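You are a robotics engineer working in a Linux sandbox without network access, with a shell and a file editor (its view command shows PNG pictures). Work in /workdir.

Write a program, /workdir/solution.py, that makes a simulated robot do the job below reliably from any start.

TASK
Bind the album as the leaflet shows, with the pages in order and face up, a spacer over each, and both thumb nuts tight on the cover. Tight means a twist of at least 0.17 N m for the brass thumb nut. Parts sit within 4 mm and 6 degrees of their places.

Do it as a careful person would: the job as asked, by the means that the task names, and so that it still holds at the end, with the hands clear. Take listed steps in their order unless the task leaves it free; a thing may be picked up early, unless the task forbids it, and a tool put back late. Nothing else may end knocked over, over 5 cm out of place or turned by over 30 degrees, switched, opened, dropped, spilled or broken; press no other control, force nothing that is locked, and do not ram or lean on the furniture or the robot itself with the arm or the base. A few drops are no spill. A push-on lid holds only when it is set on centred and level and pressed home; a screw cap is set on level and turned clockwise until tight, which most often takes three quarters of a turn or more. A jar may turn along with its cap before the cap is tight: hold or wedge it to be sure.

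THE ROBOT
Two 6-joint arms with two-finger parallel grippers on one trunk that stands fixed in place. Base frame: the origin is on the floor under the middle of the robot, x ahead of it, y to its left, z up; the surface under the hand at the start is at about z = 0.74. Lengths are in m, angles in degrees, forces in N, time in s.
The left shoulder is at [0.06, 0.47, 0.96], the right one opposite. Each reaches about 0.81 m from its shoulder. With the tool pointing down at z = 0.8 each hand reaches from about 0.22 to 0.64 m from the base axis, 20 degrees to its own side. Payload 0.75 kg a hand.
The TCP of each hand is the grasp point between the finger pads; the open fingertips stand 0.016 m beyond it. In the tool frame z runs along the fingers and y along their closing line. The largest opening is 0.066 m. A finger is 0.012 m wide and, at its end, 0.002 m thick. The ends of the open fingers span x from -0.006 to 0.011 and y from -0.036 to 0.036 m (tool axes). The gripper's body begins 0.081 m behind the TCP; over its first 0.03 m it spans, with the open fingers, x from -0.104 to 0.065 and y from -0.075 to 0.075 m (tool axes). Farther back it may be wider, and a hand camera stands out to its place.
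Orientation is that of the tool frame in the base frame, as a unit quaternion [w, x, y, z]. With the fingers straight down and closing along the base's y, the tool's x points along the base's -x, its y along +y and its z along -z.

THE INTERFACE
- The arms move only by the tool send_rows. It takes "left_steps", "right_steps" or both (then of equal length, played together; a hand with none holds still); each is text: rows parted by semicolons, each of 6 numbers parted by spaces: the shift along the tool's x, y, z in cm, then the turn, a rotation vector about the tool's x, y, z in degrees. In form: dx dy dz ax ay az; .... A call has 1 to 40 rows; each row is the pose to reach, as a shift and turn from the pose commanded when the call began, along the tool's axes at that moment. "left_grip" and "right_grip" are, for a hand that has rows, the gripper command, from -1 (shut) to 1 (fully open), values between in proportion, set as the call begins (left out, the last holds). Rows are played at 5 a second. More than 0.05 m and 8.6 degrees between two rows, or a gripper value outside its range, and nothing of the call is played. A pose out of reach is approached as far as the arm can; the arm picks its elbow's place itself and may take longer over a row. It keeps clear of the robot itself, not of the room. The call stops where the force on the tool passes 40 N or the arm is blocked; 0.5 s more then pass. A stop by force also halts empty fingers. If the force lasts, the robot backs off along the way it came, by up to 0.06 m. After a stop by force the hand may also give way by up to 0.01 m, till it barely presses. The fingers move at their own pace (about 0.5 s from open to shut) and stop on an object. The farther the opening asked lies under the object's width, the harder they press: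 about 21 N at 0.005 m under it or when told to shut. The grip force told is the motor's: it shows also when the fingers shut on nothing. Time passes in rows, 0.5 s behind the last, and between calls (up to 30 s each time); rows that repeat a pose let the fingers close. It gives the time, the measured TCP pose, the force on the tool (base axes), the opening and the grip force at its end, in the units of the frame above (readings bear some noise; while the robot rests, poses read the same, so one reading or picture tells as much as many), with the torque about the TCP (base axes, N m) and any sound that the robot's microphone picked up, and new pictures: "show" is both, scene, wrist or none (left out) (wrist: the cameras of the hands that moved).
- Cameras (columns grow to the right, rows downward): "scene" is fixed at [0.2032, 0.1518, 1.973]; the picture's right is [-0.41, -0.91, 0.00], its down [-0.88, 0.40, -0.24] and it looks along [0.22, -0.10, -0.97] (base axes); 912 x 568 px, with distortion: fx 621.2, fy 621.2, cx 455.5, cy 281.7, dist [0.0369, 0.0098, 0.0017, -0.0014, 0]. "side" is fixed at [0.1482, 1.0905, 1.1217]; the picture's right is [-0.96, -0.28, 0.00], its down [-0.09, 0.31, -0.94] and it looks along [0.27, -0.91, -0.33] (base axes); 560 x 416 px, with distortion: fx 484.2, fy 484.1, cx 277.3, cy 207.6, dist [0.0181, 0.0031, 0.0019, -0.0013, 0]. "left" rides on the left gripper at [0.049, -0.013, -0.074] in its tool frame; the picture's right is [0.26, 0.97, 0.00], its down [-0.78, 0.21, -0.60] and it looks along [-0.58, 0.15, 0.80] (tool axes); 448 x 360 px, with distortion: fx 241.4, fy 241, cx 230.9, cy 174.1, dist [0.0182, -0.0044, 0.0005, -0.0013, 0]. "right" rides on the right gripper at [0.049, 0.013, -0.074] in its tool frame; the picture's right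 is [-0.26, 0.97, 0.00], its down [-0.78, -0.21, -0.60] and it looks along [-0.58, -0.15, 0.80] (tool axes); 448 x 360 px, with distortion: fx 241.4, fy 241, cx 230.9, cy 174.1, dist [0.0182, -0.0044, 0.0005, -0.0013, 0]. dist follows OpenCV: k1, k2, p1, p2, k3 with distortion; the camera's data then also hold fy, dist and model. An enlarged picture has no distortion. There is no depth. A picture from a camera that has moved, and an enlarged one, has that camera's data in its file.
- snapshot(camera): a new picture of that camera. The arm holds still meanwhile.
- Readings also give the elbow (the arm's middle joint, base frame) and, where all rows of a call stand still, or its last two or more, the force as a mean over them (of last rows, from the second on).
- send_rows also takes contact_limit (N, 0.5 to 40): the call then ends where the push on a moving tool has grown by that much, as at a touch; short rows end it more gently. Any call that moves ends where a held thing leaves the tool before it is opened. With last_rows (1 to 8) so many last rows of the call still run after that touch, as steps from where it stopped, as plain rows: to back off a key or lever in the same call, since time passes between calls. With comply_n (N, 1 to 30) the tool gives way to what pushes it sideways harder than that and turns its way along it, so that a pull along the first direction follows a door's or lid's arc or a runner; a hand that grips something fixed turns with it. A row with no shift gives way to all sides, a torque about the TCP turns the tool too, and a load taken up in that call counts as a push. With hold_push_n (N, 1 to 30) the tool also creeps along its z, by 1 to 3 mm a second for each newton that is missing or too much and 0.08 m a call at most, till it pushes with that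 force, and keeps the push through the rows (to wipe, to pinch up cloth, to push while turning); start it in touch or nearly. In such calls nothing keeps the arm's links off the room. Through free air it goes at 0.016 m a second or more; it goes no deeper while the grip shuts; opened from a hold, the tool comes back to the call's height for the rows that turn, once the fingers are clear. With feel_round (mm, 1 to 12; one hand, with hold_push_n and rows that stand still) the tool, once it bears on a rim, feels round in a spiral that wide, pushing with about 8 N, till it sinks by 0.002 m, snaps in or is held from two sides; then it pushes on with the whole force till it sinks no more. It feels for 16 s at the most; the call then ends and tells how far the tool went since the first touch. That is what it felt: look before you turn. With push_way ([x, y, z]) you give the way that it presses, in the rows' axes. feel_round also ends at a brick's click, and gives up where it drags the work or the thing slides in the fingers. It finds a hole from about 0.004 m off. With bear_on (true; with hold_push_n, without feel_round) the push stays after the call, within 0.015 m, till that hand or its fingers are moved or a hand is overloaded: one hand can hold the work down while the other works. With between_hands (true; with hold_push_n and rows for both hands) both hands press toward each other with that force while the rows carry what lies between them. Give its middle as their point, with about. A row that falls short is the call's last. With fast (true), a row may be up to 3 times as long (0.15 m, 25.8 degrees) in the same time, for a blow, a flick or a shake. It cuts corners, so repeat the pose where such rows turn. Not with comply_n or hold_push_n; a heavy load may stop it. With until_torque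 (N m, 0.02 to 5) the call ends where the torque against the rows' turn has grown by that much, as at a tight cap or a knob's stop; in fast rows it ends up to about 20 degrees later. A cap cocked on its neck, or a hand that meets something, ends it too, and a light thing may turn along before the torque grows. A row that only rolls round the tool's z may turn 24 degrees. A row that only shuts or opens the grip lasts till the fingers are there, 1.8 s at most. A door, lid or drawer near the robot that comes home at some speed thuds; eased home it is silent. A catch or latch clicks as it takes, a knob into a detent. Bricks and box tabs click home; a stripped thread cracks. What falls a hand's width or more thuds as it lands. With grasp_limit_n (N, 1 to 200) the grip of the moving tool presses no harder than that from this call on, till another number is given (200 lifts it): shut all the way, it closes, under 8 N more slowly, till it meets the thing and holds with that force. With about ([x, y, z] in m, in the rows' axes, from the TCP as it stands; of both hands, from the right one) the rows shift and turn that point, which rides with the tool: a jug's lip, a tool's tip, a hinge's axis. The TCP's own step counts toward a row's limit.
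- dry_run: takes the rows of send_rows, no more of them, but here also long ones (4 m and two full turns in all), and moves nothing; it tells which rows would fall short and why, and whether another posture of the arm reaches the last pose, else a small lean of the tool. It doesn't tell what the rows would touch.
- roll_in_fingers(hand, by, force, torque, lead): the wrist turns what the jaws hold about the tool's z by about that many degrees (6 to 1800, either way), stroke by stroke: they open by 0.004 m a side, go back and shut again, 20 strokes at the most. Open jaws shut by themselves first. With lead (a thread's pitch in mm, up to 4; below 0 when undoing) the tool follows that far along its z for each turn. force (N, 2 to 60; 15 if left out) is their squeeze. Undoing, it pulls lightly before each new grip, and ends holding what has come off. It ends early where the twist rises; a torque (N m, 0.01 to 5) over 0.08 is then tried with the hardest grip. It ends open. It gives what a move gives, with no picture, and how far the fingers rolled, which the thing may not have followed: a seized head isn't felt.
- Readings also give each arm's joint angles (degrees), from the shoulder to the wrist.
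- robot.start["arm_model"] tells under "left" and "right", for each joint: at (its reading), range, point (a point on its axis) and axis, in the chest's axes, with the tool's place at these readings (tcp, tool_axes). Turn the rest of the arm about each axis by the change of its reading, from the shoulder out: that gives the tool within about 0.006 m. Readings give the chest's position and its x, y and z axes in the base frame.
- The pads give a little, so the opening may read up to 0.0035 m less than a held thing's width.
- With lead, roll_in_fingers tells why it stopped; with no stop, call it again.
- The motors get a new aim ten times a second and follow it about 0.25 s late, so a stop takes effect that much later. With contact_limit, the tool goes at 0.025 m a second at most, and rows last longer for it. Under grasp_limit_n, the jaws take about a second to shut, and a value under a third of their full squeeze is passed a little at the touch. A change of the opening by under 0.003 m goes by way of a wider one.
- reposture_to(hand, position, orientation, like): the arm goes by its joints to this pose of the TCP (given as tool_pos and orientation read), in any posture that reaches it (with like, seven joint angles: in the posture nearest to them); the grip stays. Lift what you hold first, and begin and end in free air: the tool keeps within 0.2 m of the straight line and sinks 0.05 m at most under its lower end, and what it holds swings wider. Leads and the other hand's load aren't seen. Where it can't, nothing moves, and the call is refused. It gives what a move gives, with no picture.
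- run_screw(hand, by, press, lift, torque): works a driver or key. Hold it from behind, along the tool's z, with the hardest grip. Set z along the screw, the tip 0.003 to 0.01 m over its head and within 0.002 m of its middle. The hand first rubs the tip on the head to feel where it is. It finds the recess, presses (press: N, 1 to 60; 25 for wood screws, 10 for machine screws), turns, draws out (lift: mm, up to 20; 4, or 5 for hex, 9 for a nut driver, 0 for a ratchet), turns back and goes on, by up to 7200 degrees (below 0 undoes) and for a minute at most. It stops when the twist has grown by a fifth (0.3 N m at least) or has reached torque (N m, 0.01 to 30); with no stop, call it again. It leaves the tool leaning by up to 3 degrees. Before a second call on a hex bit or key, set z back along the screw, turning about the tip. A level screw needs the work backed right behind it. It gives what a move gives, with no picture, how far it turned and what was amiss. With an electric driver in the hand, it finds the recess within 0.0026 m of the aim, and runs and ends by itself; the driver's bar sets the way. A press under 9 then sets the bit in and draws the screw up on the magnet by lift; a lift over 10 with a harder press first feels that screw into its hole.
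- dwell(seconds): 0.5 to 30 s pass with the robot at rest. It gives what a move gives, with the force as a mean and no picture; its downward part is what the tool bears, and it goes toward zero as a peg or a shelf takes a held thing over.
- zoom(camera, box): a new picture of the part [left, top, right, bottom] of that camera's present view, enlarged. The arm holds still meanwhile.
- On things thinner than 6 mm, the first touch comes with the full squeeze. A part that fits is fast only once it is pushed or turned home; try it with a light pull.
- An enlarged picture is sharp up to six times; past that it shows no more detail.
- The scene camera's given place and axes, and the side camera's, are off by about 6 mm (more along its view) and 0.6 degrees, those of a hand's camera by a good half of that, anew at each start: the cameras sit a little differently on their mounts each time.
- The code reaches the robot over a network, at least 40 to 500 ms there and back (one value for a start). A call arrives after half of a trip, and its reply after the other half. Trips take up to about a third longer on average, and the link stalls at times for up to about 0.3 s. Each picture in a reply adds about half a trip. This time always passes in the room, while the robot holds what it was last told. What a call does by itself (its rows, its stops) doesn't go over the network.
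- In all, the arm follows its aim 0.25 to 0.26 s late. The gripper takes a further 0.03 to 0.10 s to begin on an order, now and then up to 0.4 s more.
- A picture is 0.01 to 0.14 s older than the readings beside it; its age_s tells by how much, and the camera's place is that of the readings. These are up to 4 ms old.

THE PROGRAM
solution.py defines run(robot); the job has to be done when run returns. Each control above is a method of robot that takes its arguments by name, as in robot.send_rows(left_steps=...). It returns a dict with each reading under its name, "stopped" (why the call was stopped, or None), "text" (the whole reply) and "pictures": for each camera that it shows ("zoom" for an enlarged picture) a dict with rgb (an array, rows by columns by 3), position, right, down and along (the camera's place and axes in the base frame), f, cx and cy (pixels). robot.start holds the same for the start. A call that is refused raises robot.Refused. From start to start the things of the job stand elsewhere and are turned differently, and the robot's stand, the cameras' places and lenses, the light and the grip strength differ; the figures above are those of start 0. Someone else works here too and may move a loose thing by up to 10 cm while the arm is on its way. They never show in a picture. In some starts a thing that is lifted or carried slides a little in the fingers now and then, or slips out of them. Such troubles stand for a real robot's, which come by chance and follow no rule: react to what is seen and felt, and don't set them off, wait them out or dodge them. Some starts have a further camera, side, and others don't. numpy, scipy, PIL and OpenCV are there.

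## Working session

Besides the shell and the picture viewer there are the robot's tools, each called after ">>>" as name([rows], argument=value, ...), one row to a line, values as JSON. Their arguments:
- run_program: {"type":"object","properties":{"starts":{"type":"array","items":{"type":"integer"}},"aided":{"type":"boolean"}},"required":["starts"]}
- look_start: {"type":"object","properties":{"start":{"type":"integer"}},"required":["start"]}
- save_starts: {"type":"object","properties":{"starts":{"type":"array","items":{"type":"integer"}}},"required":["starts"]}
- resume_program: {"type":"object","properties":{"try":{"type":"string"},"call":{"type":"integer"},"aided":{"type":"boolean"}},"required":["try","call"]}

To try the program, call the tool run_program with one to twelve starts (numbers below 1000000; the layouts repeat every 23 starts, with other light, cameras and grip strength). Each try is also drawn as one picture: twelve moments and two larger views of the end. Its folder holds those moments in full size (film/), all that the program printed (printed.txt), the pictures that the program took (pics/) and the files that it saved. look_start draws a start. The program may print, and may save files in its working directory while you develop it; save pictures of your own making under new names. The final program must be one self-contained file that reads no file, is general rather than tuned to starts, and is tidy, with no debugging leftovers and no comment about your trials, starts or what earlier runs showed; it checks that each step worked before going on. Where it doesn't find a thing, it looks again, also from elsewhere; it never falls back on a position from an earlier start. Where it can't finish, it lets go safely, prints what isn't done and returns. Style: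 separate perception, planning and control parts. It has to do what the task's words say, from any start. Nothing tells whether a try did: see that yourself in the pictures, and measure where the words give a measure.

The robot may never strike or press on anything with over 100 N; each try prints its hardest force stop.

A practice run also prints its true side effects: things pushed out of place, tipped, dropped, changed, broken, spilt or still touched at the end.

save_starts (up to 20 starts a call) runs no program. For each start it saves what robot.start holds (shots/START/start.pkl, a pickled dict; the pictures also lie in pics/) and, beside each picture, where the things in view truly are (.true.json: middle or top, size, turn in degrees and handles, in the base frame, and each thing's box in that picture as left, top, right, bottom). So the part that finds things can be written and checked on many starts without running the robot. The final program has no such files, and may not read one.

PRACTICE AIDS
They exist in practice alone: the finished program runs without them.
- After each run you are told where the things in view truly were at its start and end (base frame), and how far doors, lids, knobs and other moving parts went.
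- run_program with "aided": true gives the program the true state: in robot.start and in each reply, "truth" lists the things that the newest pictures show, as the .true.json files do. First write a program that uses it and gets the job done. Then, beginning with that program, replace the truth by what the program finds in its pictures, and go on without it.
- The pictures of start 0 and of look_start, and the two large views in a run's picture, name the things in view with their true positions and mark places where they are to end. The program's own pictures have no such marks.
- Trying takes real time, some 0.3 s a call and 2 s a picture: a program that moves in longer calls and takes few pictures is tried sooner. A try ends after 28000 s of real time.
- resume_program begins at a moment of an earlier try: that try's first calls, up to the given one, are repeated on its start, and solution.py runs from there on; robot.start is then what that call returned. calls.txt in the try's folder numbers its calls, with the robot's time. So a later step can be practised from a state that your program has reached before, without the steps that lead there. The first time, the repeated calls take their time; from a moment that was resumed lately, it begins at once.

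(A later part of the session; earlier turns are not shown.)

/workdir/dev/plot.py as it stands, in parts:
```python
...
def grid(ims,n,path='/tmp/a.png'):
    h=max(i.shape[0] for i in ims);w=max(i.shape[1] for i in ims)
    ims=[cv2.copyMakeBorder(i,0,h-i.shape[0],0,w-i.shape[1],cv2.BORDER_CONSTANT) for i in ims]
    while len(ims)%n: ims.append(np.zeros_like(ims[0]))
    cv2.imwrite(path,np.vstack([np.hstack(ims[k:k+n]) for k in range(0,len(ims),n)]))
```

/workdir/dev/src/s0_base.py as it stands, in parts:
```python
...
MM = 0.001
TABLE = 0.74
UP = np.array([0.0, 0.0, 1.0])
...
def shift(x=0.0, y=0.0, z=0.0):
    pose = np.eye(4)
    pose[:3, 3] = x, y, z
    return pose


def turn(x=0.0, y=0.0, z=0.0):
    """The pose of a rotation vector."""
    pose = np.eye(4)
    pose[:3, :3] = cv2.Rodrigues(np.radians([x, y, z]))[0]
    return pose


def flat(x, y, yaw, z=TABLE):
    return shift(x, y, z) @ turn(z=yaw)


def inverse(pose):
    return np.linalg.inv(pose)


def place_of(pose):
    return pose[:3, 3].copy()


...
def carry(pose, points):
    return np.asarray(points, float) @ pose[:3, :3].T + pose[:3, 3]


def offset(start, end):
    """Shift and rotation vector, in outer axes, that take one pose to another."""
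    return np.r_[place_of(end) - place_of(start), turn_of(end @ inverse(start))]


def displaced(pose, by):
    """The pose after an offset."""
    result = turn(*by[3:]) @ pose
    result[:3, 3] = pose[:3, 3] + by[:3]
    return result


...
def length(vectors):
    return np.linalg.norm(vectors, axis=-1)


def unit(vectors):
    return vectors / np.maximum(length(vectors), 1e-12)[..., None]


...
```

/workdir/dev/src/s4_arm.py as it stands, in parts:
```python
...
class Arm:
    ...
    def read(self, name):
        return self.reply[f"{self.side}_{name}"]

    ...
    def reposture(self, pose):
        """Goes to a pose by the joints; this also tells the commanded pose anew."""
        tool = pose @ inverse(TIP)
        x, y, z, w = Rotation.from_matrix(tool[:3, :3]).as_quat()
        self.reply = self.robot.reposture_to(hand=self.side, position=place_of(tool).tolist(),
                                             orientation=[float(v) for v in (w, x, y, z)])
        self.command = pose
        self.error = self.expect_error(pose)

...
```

View /tmp/a.png

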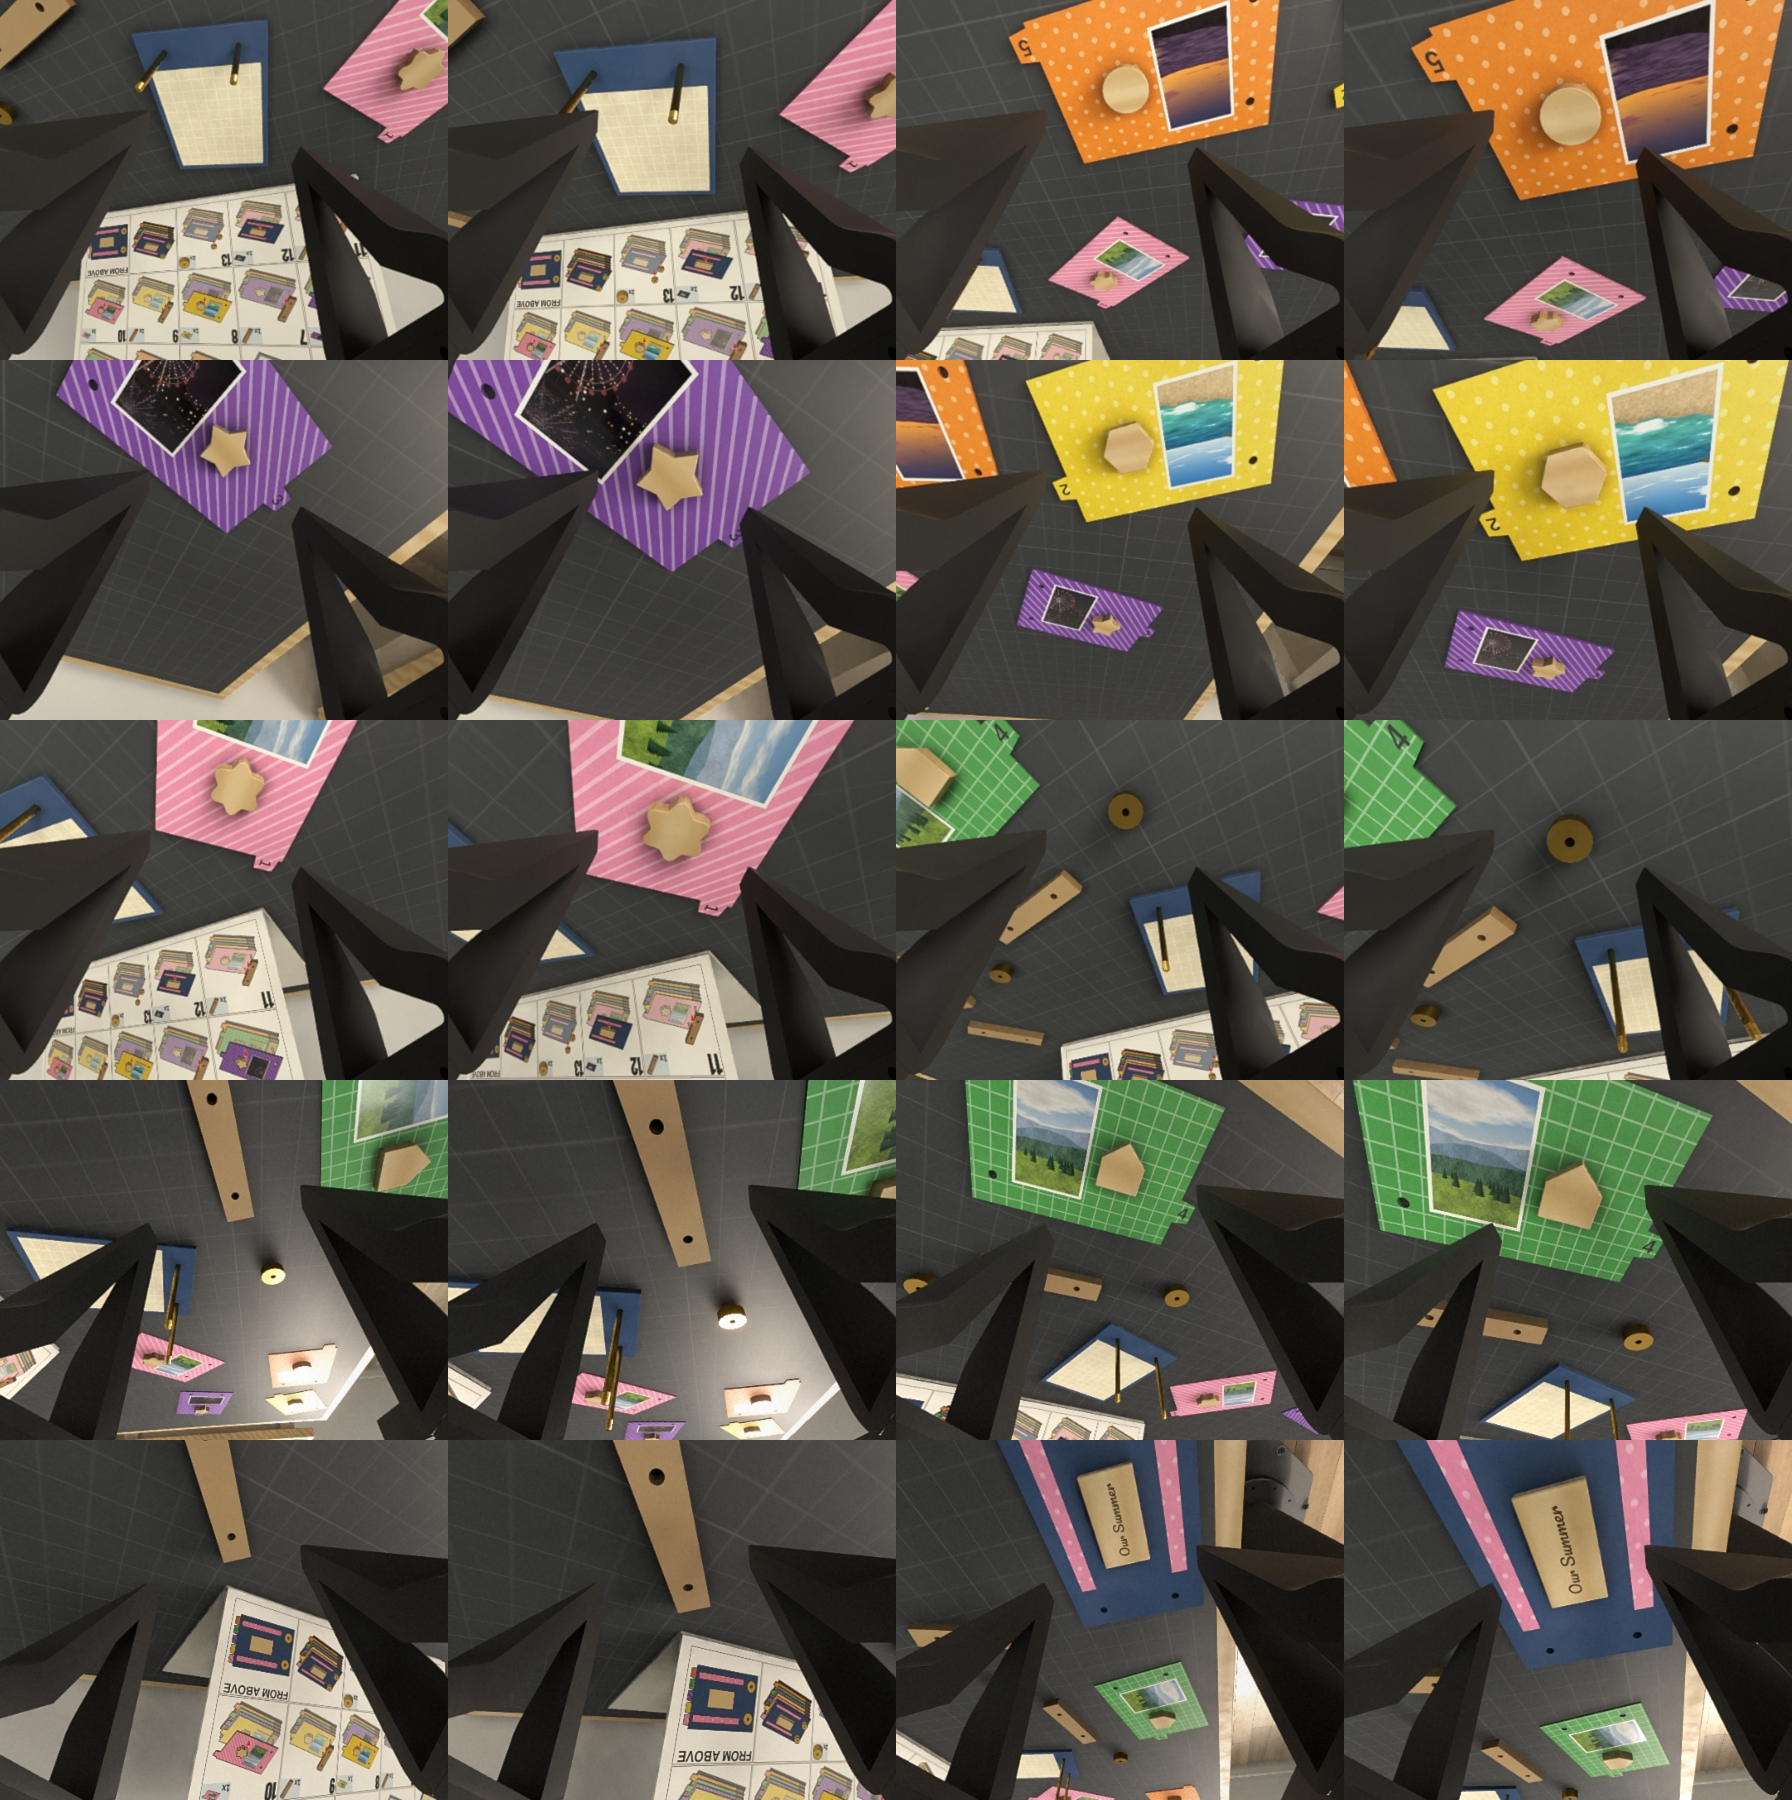

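```bash
cd /workdir/dev/src && cat > s2_vision.py <<'EOF'


# =============================================================================
# Perception: cameras and the mat's grid
# =============================================================================

GRID = 0.0254


class View:
    """One picture, with its lens and the camera's pose."""

    def __init__(self, picture, pose=None):
        self.rgb = picture["rgb"].astype(np.float32)
        self.focal = np.array([picture["f"], picture.get("fy", picture["f"])])
        self.centre = np.array([picture["cx"], picture["cy"]])
        self.dist = np.array(picture.get("dist", np.zeros(5)), float)
        self.size = np.array(self.rgb.shape[1::-1])
        self.pose = pose
        if pose is None:
            left, _, right = np.linalg.svd(np.c_[picture["right"], picture["down"], picture["along"]])
            self.pose = shift(*picture["position"])
            self.pose[:3, :3] = left @ right
        self.hidden = np.zeros(self.rgb.shape[:2], np.uint8)

    @property
    def eye(self):
        return place_of(self.pose)

    def project(self, points):
        local = (np.asarray(points) - self.eye) @ self.pose[:3, :3]
        x, y = (np.clip(local[..., i] / np.maximum(local[..., 2], 1e-3), -2, 2) for i in (0, 1))
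        k1, k2, p1, p2, _ = self.dist
        r2 = x * x + y * y
        scale = 1 + k1 * r2 + k2 * r2 * r2
        return self.centre + self.focal * np.stack([x * scale + 2 * p1 * x * y + p2 * (r2 + 2 * x * x),
                                                    y * scale + 2 * p2 * x * y + p1 * (r2 + 2 * y * y)], -1)

    def rays(self, pixels):
        """Lines of sight in the camera's own axes."""
        normal = ((np.asarray(pixels, float) - self.centre) / self.focal).reshape(-1, 1, 2)
        straight = cv2.undistortPoints(normal, np.eye(3), self.dist).reshape(-1, 2)
        return np.c_[straight, np.ones(len(straight))]

    def sees(self, pixels, margin=2):
        inside = ((pixels >= margin) & (pixels <= self.size - 1 - margin)).all(-1)
        at = np.clip(np.round(pixels), 0, self.size - 1).astype(int)
        return inside & (self.hidden[at[..., 1], at[..., 0]] == 0)

    def hide(self, points):
        """Marks the outline of some points as blocked from view."""
        cv2.fillConvexPoly(self.hidden, cv2.convexHull(self.project(points).astype(np.int32)), 1)

    def from_above(self, centre, half, pitch, z):
        """A level plane seen from above (columns along x), and what of it is in sight."""
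        xs, ys = (np.arange(-n, n + 1) * pitch for n in np.ceil(np.asarray(half) / pitch))
        x, y = np.meshgrid(centre[0] + xs, centre[1] + ys)
        pixels = self.project(np.stack([x, y, np.full_like(x, z)], -1)).astype(np.float32)
        blur = max(0.3, 0.4 * pitch * self.focal[0] / length(self.eye - [*centre[:2], z]))
        image = cv2.remap(cv2.GaussianBlur(self.rgb, (0, 0), blur), pixels, None, cv2.INTER_LINEAR)
        return image, self.sees(pixels), np.array([x[0, 0], y[0, 0]])


def sample(image, pixels):
    return map_coordinates(image, [pixels[..., 1], pixels[..., 0]], order=1, mode="nearest")


def peak_offset(before, at, after):
    return np.clip(0.5 * (before - after) / np.minimum(before - 2 * at + after, -1e-9), -1, 1)


def thin_lines(view):
    """Pixels, normals and strengths of faint bright lines on a plain grey ground."""
    grey = view.rgb.mean(2)
    level = np.log(grey + 8)
    y, x = np.mgrid[-10:11, -10:11]
    angles = np.arange(16) * np.pi / 16
    responses = []
    for angle in angles:
        across = (x * np.cos(angle) + y * np.sin(angle)) / 1.1
        bell = np.exp(-across ** 2 / 2 - (y * np.cos(angle) - x * np.sin(angle)) ** 2 / 32)
        kernel = (1 - across ** 2) * bell
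        kernel -= bell * kernel.sum() / bell.sum()
        responses.append(cv2.filter2D(level, -1, (2 * kernel / abs(kernel).sum()).astype(np.float32)))
    responses = np.array(responses)
    best = responses.max(0)
    smooth = cv2.GaussianBlur(level, (0, 0), 1.0)
    colour = cv2.GaussianBlur(view.rgb, (0, 0), 1.5)
    window = np.ones((9, 9))
    plain = ((np.ptp(colour, axis=2) < 0.3 * (colour.max(2) + 8)) & (grey < 170) & (view.hidden == 0)
             & (cv2.dilate(smooth, window) - cv2.erode(smooth, window) < 0.42))
    plain[:5] = plain[-5:] = plain[:, :5] = plain[:, -5:] = False
    noise = 1.48 * np.median(abs(responses[::4][:, plain])) if plain.any() else 1.0
    rows, columns = np.nonzero(plain & (best > max(3.2 * noise, 0.012)))
    index, strength = responses[:, rows, columns].argmax(0), best[rows, columns]
    angle = (index + peak_offset(responses[index - 1, rows, columns], strength,
                                 responses[(index + 1) % 16, rows, columns])) * np.pi / 16
    pixels, normals = np.c_[columns, rows], np.c_[np.cos(angle), np.sin(angle)]
    before, after = sample(best, pixels - normals), sample(best, pixels + normals)
    step = abs(sample(smooth, pixels - 3 * normals) - sample(smooth, pixels + 3 * normals))
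    keep = (strength > before) & (strength > after) & (step < 1.2 * strength)
    pixels = pixels + normals * peak_offset(before, strength, after)[:, None]
    return pixels[keep], normals[keep], np.minimum(strength[keep], 0.08)


def pose_from_grid(view):
    """The camera's true turn and height from the mat's grid, or None if too little shows."""
    pixels, normals, weight = thin_lines(view)
    if len(pixels) < 200:
        return None
    rays = view.rays(pixels)
    axes = view.pose[:3, :3]
    steep = unit(rays) @ axes[2] < -0.3
    rays, normals, weight = rays[steep], normals[steep], weight[steep]
    planes = unit(np.cross(rays, np.c_[-normals[:, 1], normals[:, 0], 0 * weight]))
    for spread in np.repeat([0.15, 0.1, 0.06, 0.04, 0.04], 3):
        turned = planes @ axes.T
        across = (abs(turned[:, 0]) <= abs(turned[:, 1])).astype(int)
        along = np.eye(3)[1 - across]
        miss = (turned * along).sum(1)
        step = solve(np.cross(turned, along), -miss, weight / (1 + (miss / spread) ** 2) ** 2, 1e-3)
        axes = turn(*np.degrees(step))[:3, :3] @ axes
    good = abs(miss) < 0.12
    rays, across, weight = rays[good], across[good], weight[good]
    sight, normal = rays @ axes.T, np.eye(3)[across]
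    slope = -(sight * normal).sum(1) / sight[:, 2]
    near = weight / (1 + (length(sight[:, :2]) / sight[:, 2]) ** 4)
    heights = view.eye[2] - TABLE + np.arange(-0.02, 0.02, 0.0005)
    comb = (near * np.exp(2j * np.pi * np.outer(heights, slope) / GRID)) @ normal[:, :2]
    best = abs(comb).sum(1).argmax()
    eye = np.r_[-np.angle(comb[best]) / (2 * np.pi) * GRID, heights[best]]
    for spread in np.repeat([3, 2, 1, 0.6, 0.5, 0.5], 2):
        sight = rays @ axes.T
        ahead = (sight * normal).sum(1)
        line = np.round((eye[across] - ahead * eye[2] / sight[:, 2]) / GRID) * GRID
        plane = normal * eye[2] + np.outer(line - eye[across], UP)
        scale = view.focal[0] / length((plane @ axes)[:, :2])
        miss = (plane * sight).sum(1) * scale
        slopes = np.c_[np.cross(sight, plane), -sight[:, 2:] * normal[:, :2], ahead] * scale[:, None]
        step = solve(slopes, -miss, weight / (1 + (miss / spread) ** 2) ** 2, 1.0)
        axes, eye = turn(*np.degrees(step[:3]))[:3, :3] @ axes, eye + step[3:]
    close = abs(miss) < 0.6
    view.grid_info = (int(close.sum()), round(close.mean(), 2), np.bincount(across[close], minlength=2))  # DEV
    if close.mean() < 0.5 or np.bincount(across[close], minlength=2).min() < 60:
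        return None
    pose = shift(*view.eye[:2], TABLE + eye[2])
    pose[:3, :3] = axes
    return pose


def solve(slopes, values, weights, damping):
    """Weighted least squares."""
    normal = slopes.T @ (slopes * weights[:, None]) + damping * np.eye(slopes.shape[1])
    return np.linalg.solve(normal, slopes.T @ (weights * values))


# =============================================================================
# Perception: fitting outlines to edges
# =============================================================================

def trace(view, outline, pose):
    """The outline's points in sight: places, pixels and normals in the picture."""
    points, tangents, facing = outline.seen_from(carry(inverse(pose), view.eye))
    points, tangents = carry(pose, points), tangents @ pose[:3, :3].T
    pixels = view.project(points)
    along = unit(view.project(points + 0.1 * MM * tangents) - pixels)
    keep = facing & view.sees(pixels)
    return points[keep], pixels[keep], np.c_[along[:, 1], -along[:, 0]][keep]


def edge_profiles(image, pixels, normals, steps):
    """How sharply the colour changes along each normal, from 0 to 1."""
    tangents = np.c_[-normals[:, 1], normals[:, 0]]
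    reach = np.r_[steps[0] - (steps[1] - steps[0]), steps, steps[-1] + (steps[1] - steps[0])]
    lines = pixels[:, None] + normals[:, None] * reach[:, None]
    colour = sum(cv2.remap(image, (lines + side * tangents[:, None]).astype(np.float32), None,
                           cv2.INTER_CUBIC, borderMode=cv2.BORDER_REPLICATE) for side in (-1.5, 0, 1.5)) / 3
    change = length(colour[:, 2:] - colour[:, :-2]) / (2 * (steps[1] - steps[0]))
    return change / (change + 0.04 * (colour[:, 1:-1].mean(2) + 40))


def fit_outline(view, outline, pose, doubt, reaches=(6, 4, 2.5, 1.5, 1.5)):
    """Lays an outline on the picture's edges.

    doubt is how far the pose given may be off (three shifts, three turns).
    Gives the pose and the share of the outline that lies on an edge.
    """
    image = cv2.GaussianBlur(view.rgb, (0, 0), 0.8)
    start, doubt, share = pose, np.asarray(doubt, float), 0.0
    for reach in reaches:
        points, pixels, normals = trace(view, outline, pose)
        if len(points) < 12:
            return start, 0.0
        steps = np.arange(-2 * reach, 2 * reach + 0.1, 0.5)
        sharp = edge_profiles(image, pixels, normals, steps)
        peaks = np.zeros_like(sharp)
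        peaks[:, 1:-1] = sharp[:, 1:-1] * (sharp[:, 1:-1] >= np.maximum(sharp[:, :-2], sharp[:, 2:]))
        at = np.clip((peaks ** 2 * np.exp(-(steps / reach) ** 2 / 2)).argmax(1), 1, len(steps) - 2)
        each = np.arange(len(at))
        found = steps[at] + 0.5 * peak_offset(sharp[each, at - 1], sharp[each, at], sharp[each, at + 1])
        strength = peaks[each, at]
        local = carry(inverse(pose), points)
        slopes = np.stack([((view.project(carry(displaced(pose, 1e-3 * change), local)) - pixels)
                            * normals).sum(1) * 1e3 for change in np.diag(doubt)], 1)
        rows, pull = np.r_[slopes, np.eye(6)], offset(pose, start) / doubt
        miss = found
        for spread in (2 * reach, reach, reach / 2, reach / 3):
            weight = 2 * strength ** 2 / (1 + (miss / spread) ** 2) ** 2
            step = solve(rows, np.r_[found, pull], np.r_[weight, np.ones(6)], 0.0)
            miss = found - slopes @ step
        pose = displaced(pose, step * doubt)
        share = np.mean((abs(miss) < 1.0) & (strength > 0.3))
    return pose, share
EOF
cat > s1_parts.py <<'EOF'


# =============================================================================
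# The parts
# =============================================================================

def box(x0, x1, y0, y1):
    return np.array([[x0, y0], [x1, y0], [x1, y1], [x0, y1]], float)


def ring(x, y, radii, corners=20, phase=0.0):
    """A polygon round a point; several radii take turns."""
    angles = np.radians(phase) + np.arange(corners) * 2 * np.pi / corners
    return [x, y] + np.resize(radii, corners)[:, None] * np.c_[np.cos(angles), np.sin(angles)]


class Outline:
    """Points along a part's edges. Corners are given in mm."""

    def __init__(self):
        self.rows = np.zeros((0, 9))
        self.rods = []

    def edge(self, start, end, spacing, side=(0, 0, 0)):
        """A straight edge; with a side, it shows only from that side."""
        start, end = np.array(start, float), np.array(end, float)
        count = max(1, int(length(end - start) / spacing))
        points = start + np.outer((np.arange(count) + 0.5) / count, end - start)
        rest = np.tile(np.r_[unit(end - start), side], (count, 1))
        self.rows = np.r_[self.rows, np.c_[points * MM, rest]]
        return self

    def loop(self, corners, z, spacing=2.5, foot=False):
        """A level polygon; the edges of a foot show only from outside."""
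        for a, b in zip(corners, np.roll(corners, -1, 0)):
            self.edge([*a, z], [*b, z], spacing, [b[1] - a[1], a[0] - b[0], 0] if foot else [0, 0, 0])
        return self

    def rod(self, x, y, radius, heights):
        """An upright cylinder, whose flanks depend on the point of view."""
        self.rods.append((np.array([[x, y, z] for z in heights]) * MM, radius * MM))
        return self

    def seen_from(self, eye):
        points, tangents, sides = np.split(self.rows, 3, axis=1)
        facing = ((eye - points) * sides).sum(1) >= 0
        for axis, radius in self.rods:
            flank = radius * unit(np.cross(eye - axis[0], UP))
            points = np.r_[points, axis + flank, axis - flank]
            tangents = np.r_[tangents, np.tile(UP, (2 * len(axis), 1))]
            facing = np.r_[facing, np.ones(2 * len(axis), bool)]
        return points, tangents, facing
EOF
cd .. && cat > lib.py <<'EOF'
import glob,re,os
_src=''.join(open(f).read() for f in sorted(glob.glob('/workdir/dev/src/s*.py')))
open('/tmp/_lib.py','w').write(_src)
exec(compile(_src,'/tmp/_lib.py','exec'))
import pickle,time
from plot import grid,panel
def load(run,s): return pickle.load(open(f'/workdir/runs/{run:03d}_start{s}/log.pkl','rb'))
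def bgr(a): return np.clip(a[...,::-1],0,255).astype(np.uint8).copy()
def overlay(view,outline,pose,scale=2,im=None,col=(0,0,255)):
    if im is None: im=cv2.resize(bgr(view.rgb),None,fx=scale,fy=scale,interpolation=cv2.INTER_CUBIC)
    for u in trace(view,outline,pose)[1]:
        cv2.circle(im,tuple(int(round(((v+.5)*scale-.5)*16)) for v in u),14,col,-1,cv2.LINE_AA,4)
    return im
EOF
cat > a18.py <<'EOF'
from lib import *
D=[]
for s in(0,2,9,15,19):
    for t,kw in load(13,s):
        if t!='look':continue
        v=View(kw['pic']);t0=time.time();P=pose_from_grid(v)
        if P is None: print(s,kw['truth']['name'],kw['h'],'FAIL',getattr(v,'grid_info',None));continue
        if s in(2,) or v.grid_info[0]<500:print(s,kw['truth']['name'],kw['h'],v.grid_info,np.round(offset(v.pose,P)*[1e3,1e3,1e3,1,1,1],1)[2:],round(time.time()-t0,2))
        D.append((s,kw,P))
pickle.dump(D,open('/tmp/looks.pkl','wb'))
EOF
python a18.py
```

```text
2 album back 0.08 (3181, np.float64(0.88), array([1666, 1515])) [-1.8 -3.8  1.7  0.5] 0.13
2 album back 0.03 (2930, np.float64(0.85), array([1523, 1407])) [-2.  -3.7  1.6  1.1] 0.12
2 orange album page 0.08 (2748, np.float64(0.84), array([1515, 1233])) [-1.1 -2.9  1.2  2.6] 0.12
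2 orange album page 0.03 (1811, np.float64(0.78), array([1003,  808])) [-1.2 -2.6  0.9  3.1] 0.11
2 purple album page 0.08 (3417, np.float64(0.84), array([1840, 1577])) [-1.8 -4.  -2.1  1.7] 0.12
2 purple album page 0.03 (2774, np.float64(0.81), array([1516, 1258])) [-2.3 -3.7 -2.1  2.2] 0.12
2 yellow album page 0.08 (3740, np.float64(0.88), array([1948, 1792])) [-2.9 -3.1 -1.2  3.1] 0.12
2 yellow album page 0.03 (2434, np.float64(0.88), array([1228, 1206])) [-3.2 -2.3 -1.5  3.7] 0.11
2 pink album page 0.08 (2729, np.float64(0.86), array([1423, 1306])) [-0.6 -4.   0.4  1.7] 0.12
2 pink album page 0.03 (1670, np.float64(0.8), array([920, 750])) [-0.3 -3.8  0.3  2.1] 0.11
2 brass thumb nut 0.08 (2186, np.float64(0.57), array([1251,  935])) [-1.3 -3.5  0.9  0.4] 0.12
2 brass thumb nut 0.03 (2370, np.float64(0.68), array([1459,  911])) [-1.9 -4.   1.   1. ] 0.12
2 brass thumb nut 0.08 (2644, np.float64(0.81), array([1609, 1035])) [-3.2 -2.7  2.   2. ] 0.12
2 brass thumb nut 0.03 (2371, np.float64(0.75), array([1429,  942])) [-3.6 -2.6  1.8  2.4] 0.12
2 album spacer 0.08 (3287, np.float64(0.86), array([1788, 1499])) [-4.3 -0.5 -1.7  2.2] 0.12
2 album spacer 0.03 (2415, np.float64(0.76), array([1317, 1098])) [-4.1 -0.5 -1.5  2.3] 0.12
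2 green album page 0.08 (2754, np.float64(0.8), array([1692, 1062])) [-3.4 -0.  -1.4  2.9] 0.12
2 green album page 0.03 (1792, np.float64(0.77), array([1162,  630])) [-3.5  0.1 -1.2  3.2] 0.11
2 album spacer 0.08 (4073, np.float64(0.9), array([1978, 2095])) [-4.4 -0.5 -1.6  2.5] 0.13
2 album spacer 0.03 (3182, np.float64(0.8), array([1558, 1624])) [-4.2 -0.5 -1.4  2.6] 0.12
2 album cover 0.08 (3013, np.float64(0.78), array([1866, 1147])) [-1.7 -1.  -1.1  2.9] 0.12
2 album cover 0.03 (2251, np.float64(0.7), array([1414,  837])) [-3.1 -0.6 -1.1  3.2] 0.12
```

```bash
cd /workdir/dev && cat > a19.py <<'EOF'
from lib import *
D=pickle.load(open('/tmp/looks.pkl','rb'))
acc={}
out=[]
for s,kw,P in D:
    t=kw['truth'];n=t['name']
    if 'nut' in n: continue
    v=View(kw['pic'],P)
    if 'page' in n: o=Outline().loop(box(-14,138,-54,54),2);cx=68.5;zs=(2,11)
    elif 'cover' in n: o=Outline().loop(box(-16,140,-56,56),4);cx=62;zs=(4,14)
    elif 'back' in n: o=Outline().loop(box(-16,140,-56,56),4);cx=62;zs=(4,)
    else: o=Outline().loop(box(-11,11,-54,54),9);cx=0;zs=(9,)
    P0=flat(*t['centre'][:2],t['yaw'])@shift(-cx*MM)
    best=max((fit_outline(v,o,shift(dx,dy)@P0,[.01,.01,1e-4,.01,.01,1],(12,8,4,2,1.5,1.5)) for dx in(-.008,.008) for dy in(-.008,.008)),key=lambda r:r[1])
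    if best[1]<0.55: print('skip',s,n,kw['h'],round(best[1],2));continue
    out.append((s,kw,P,best[0]))
    for z in zs:
        x,y=np.meshgrid(np.arange(-25,160,.25),np.arange(60,-60,-.25))
        u=v.project(carry(best[0],np.stack([x,y,0*x+z],-1)*MM)).astype(np.float32)
        im=cv2.remap(v.rgb,u,None,cv2.INTER_CUBIC);im[~v.sees(u)|(im.max(2)<35)&(u[...,1]>110)]=np.nan
        acc.setdefault((n,z),[]).append(im)
pickle.dump(out,open('/tmp/fits.pkl','wb'))
ims=[]
import warnings;warnings.simplefilter('ignore')
M={k:np.nan_to_num(np.nanmedian(v,0)) for k,v in acc.items()}
pickle.dump(M,open('/tmp/mosaic.pkl','wb'))
for k in sorted(M):
    im=bgr(M[k])
    if k[1]>9: im=cv2.resize(im[140:340,(300 if 'cover' not in k[0] else 240):(600 if 'cover' not in k[0] else 540)],None,fx=2.4,fy=2.4)
    ims.append(im)
grid(ims[:8],2,'/tmp/a.png');grid(ims[8:],2,'/tmp/b.png');print(sorted(M))
EOF
python a19.py
```

```text
skip 19 album spacer 0.08 0.55
[('album back', 4), ('album cover', 4), ('album cover', 14), ('album spacer', 9), ('green album page', 2), ('green album page', 11), ('orange album page', 2), ('orange album page', 11), ('pink album page', 2), ('pink album page', 11), ('purple album page', 2), ('purple album page', 11), ('yellow album page', 2), ('yellow album page', 11)]
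```

View /tmp/a.png

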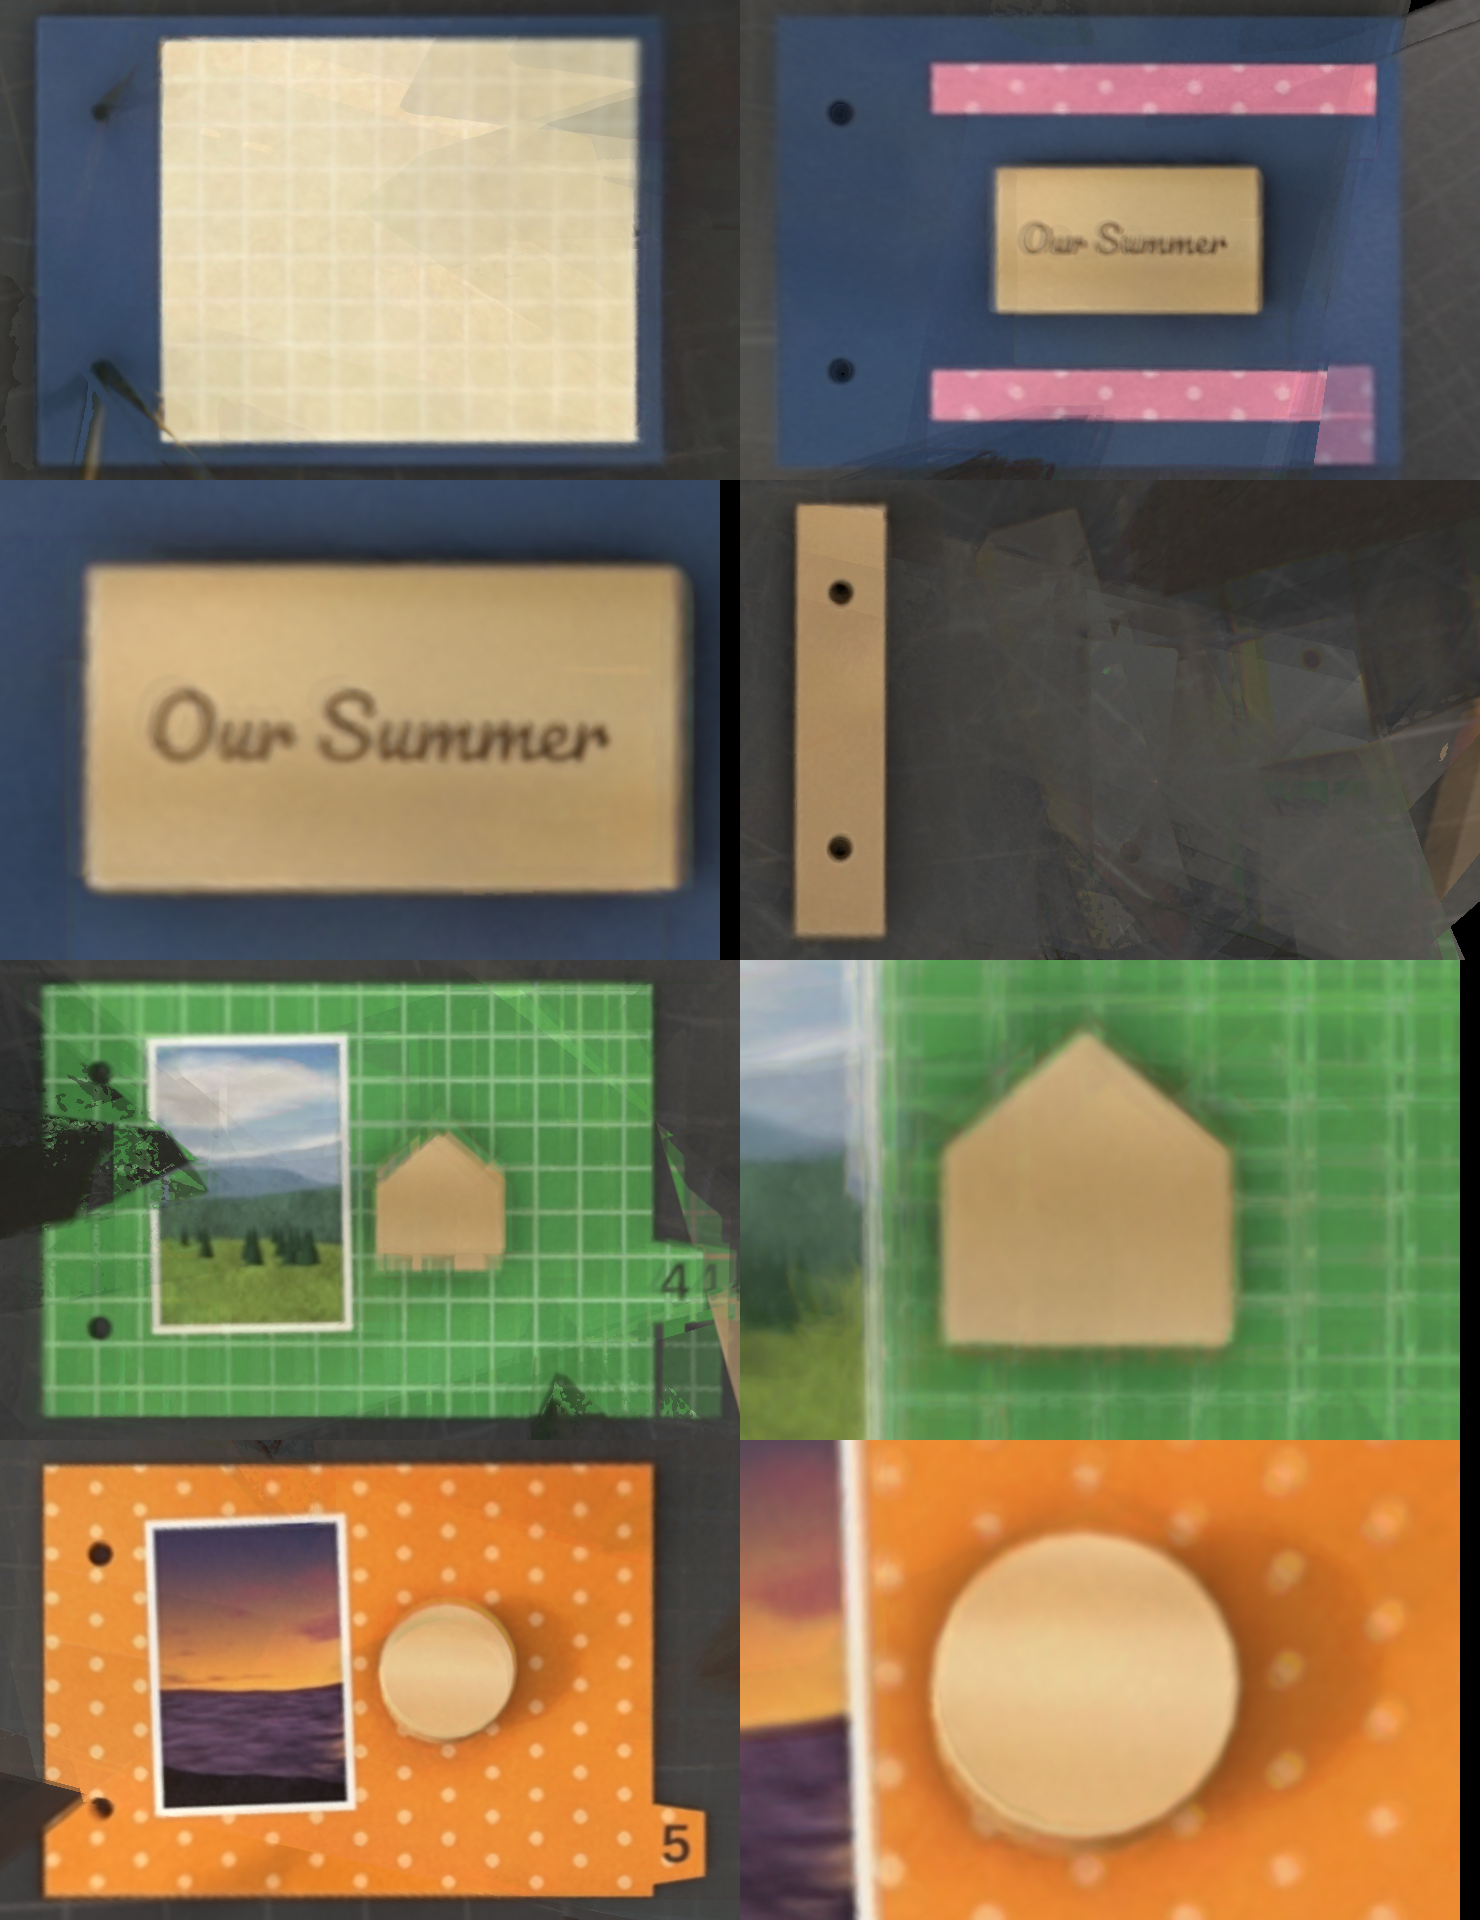

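View /tmp/b.png

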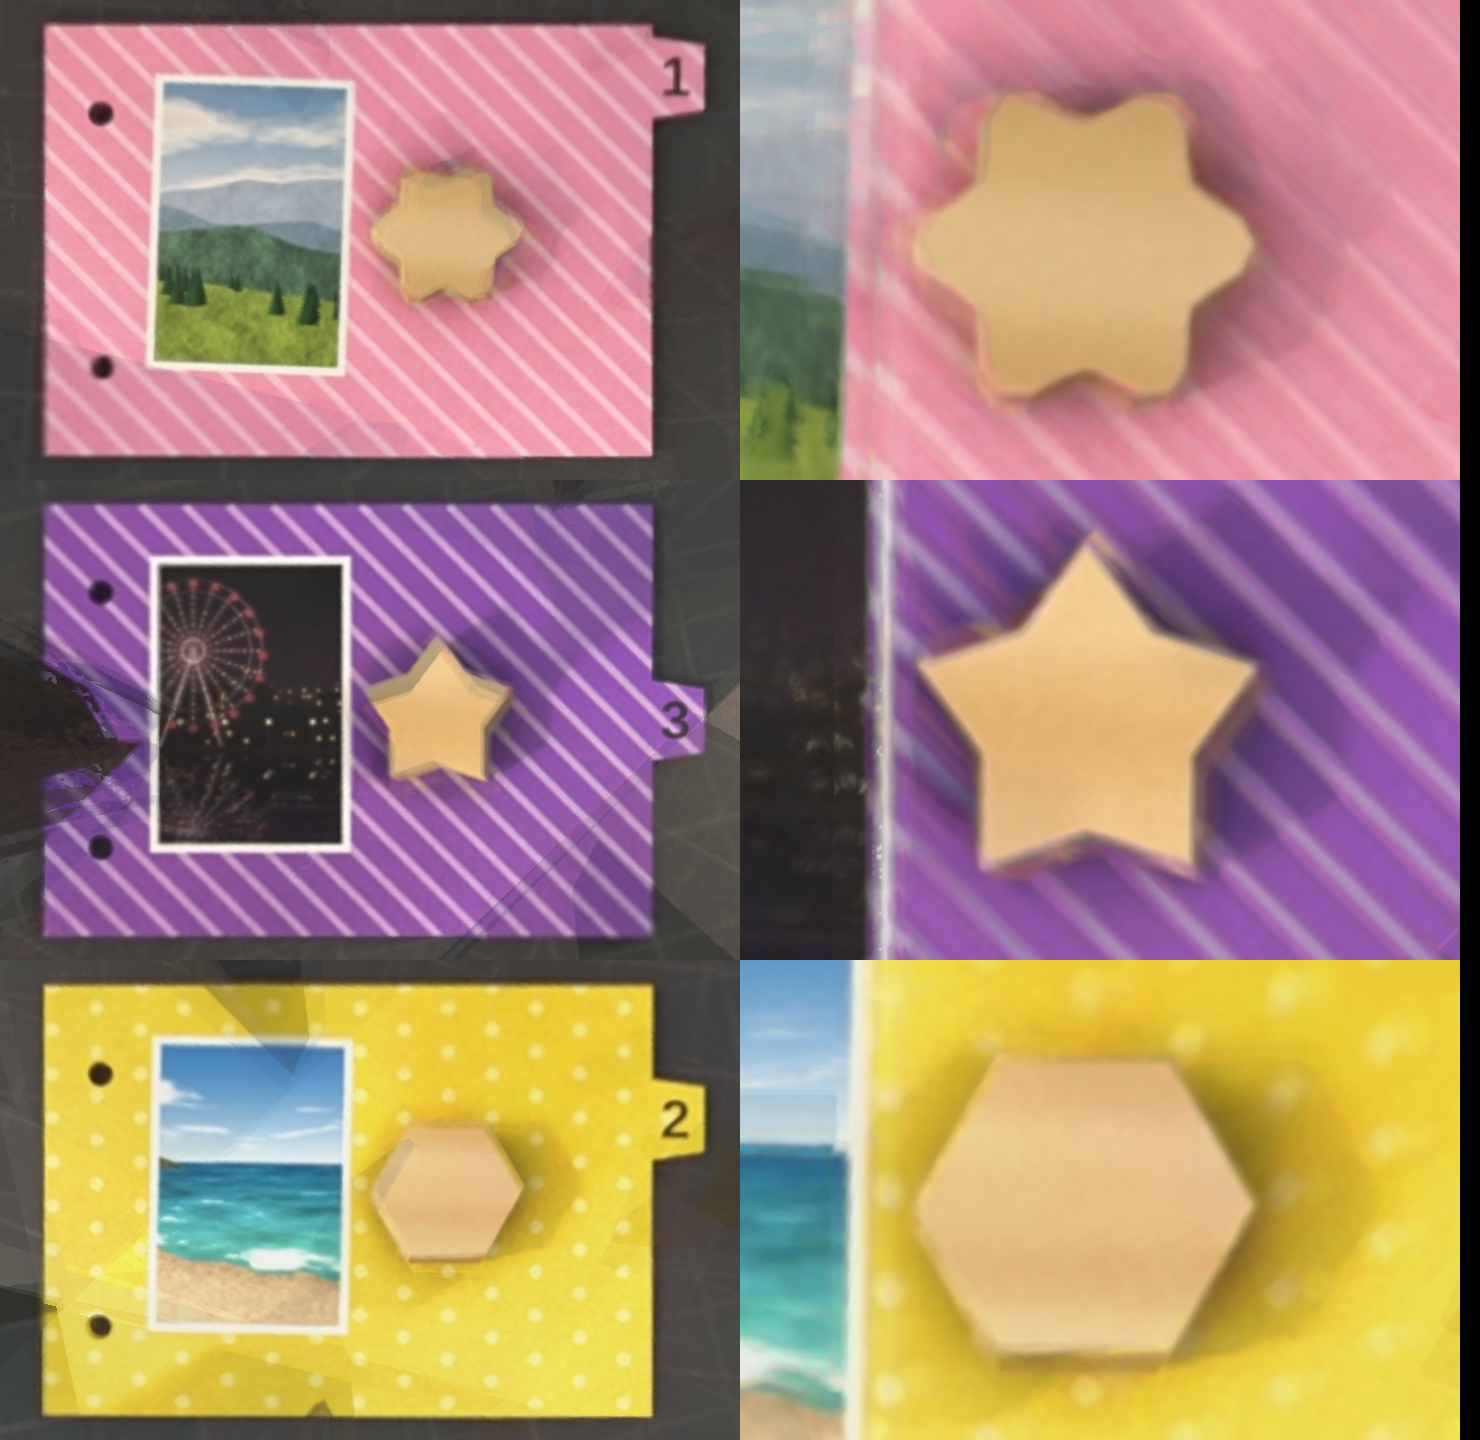

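```bash
cd /workdir/dev && cat > a20.py <<'EOF'
from lib import *
F=pickle.load(open('/tmp/fits.pkl','rb'))
S={}
def add(k,v,P,pts):
    u=v.project(carry(P,np.array(pts)*MM));u=u[v.sees(u)&(u[:,1]<150)]
    if len(u)>=2:
        im=cv2.GaussianBlur(v.rgb,(0,0),1.5);c=np.median(im[u[:,1].astype(int),u[:,0].astype(int)],0);S.setdefault(k,[]).append(c)
for s,kw,Pc,P in F:
    v=View(kw['pic'],Pc);n=kw['truth']['name']
    if 'page' in n:
        add(n.split()[0],v,P,[[x,y,2] for x in range(70,135,7) for y in(-45,-35,35,45)]);add('ornament',v,P,[[86+x,y,11] for x in(-4,4) for y in(-4,4)])
        add('mat',v,P,[[x,y,0] for x in range(0,135,15) for y in(-62,62)])
    if 'spacer' in n: add('spacer',v,P,[[0,y,9] for y in range(-20,20,5)])
    if 'cover' in n: add('blue',v,P,[[x,y,4] for x in(-8,10) for y in range(-20,20,10)]+[[x,y,4] for x in(120,130) for y in range(-20,20,10)])
    if 'back' in n: add('blue',v,P,[[x,y,4] for x in(-8,8) for y in range(-20,20,10)]);add('cream',v,P,[[x,y,4] for x in(30,60,90) for y in range(-30,30,10)])
for k,c in S.items():
    c=np.array(c);l=np.log(c+10);u=l[:,0]-l[:,1];w=l[:,2]-l[:,1]
    print(f'{k:9s}',np.round(np.median(c,0)),'R-G',np.round(np.percentile(u,[0,50,100]),2),'B-G',np.round(np.percentile(w,[0,50,100]),2),'L',np.round(np.percentile(l.mean(1),[0,50,100]),2))
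ims=[]
for s in(0,2,9,15,19):
    p=[kw for t,kw in load(13,s) if t=='scene'][0]['pic'];v=View(p)
    im,ok,o=v.from_above((0.55,0),(0.42,0.8),0.002,0.745);ims.append(bgr(np.rot90(im,1)[:,::-1]))
grid(ims,2)
EOF
python a20.py
```

```text
blue      [ 60.  77. 102.] R-G [-0.27 -0.2  -0.15] B-G [0.19 0.26 0.31] L [4.06 4.48 4.71]
cream     [231. 218. 182.] R-G [0.   0.06 0.09] B-G [-0.19 -0.17 -0.12] L [5.3  5.39 5.54]
orange    [238. 142.  58.] R-G [0.37 0.46 0.58] B-G [-0.85 -0.76 -0.65] L [4.86 4.92 5.03]
ornament  [217. 184. 128.] R-G [-0.02  0.16  0.24] B-G [-0.43 -0.33 -0.26] L [4.8  5.21 5.35]
mat       [69. 67. 65.] R-G [-0.04  0.01  0.1 ] B-G [-0.11 -0.02  0.01] L [4.13 4.34 4.63]
purple    [156.  97. 182.] R-G [0.32 0.42 0.46] B-G [0.48 0.55 0.64] L [4.74 5.01 5.14]
yellow    [241. 226.  85.] R-G [0.02 0.09 0.11] B-G [-1.11 -0.91 -0.54] L [4.9  5.19 5.34]
pink      [238. 155. 169.] R-G [0.34 0.4  0.43] B-G [0.08 0.11 0.15] L [5.13 5.27 5.37]
spacer    [168. 136.  95.] R-G [0.02 0.19 0.24] B-G [-0.39 -0.33 -0.01] L [4.27 4.94 5.16]
green     [ 93. 161.  88.] R-G [-0.56 -0.48 -0.39] B-G [-0.61 -0.56 -0.42] L [4.66 4.79 4.97]
```

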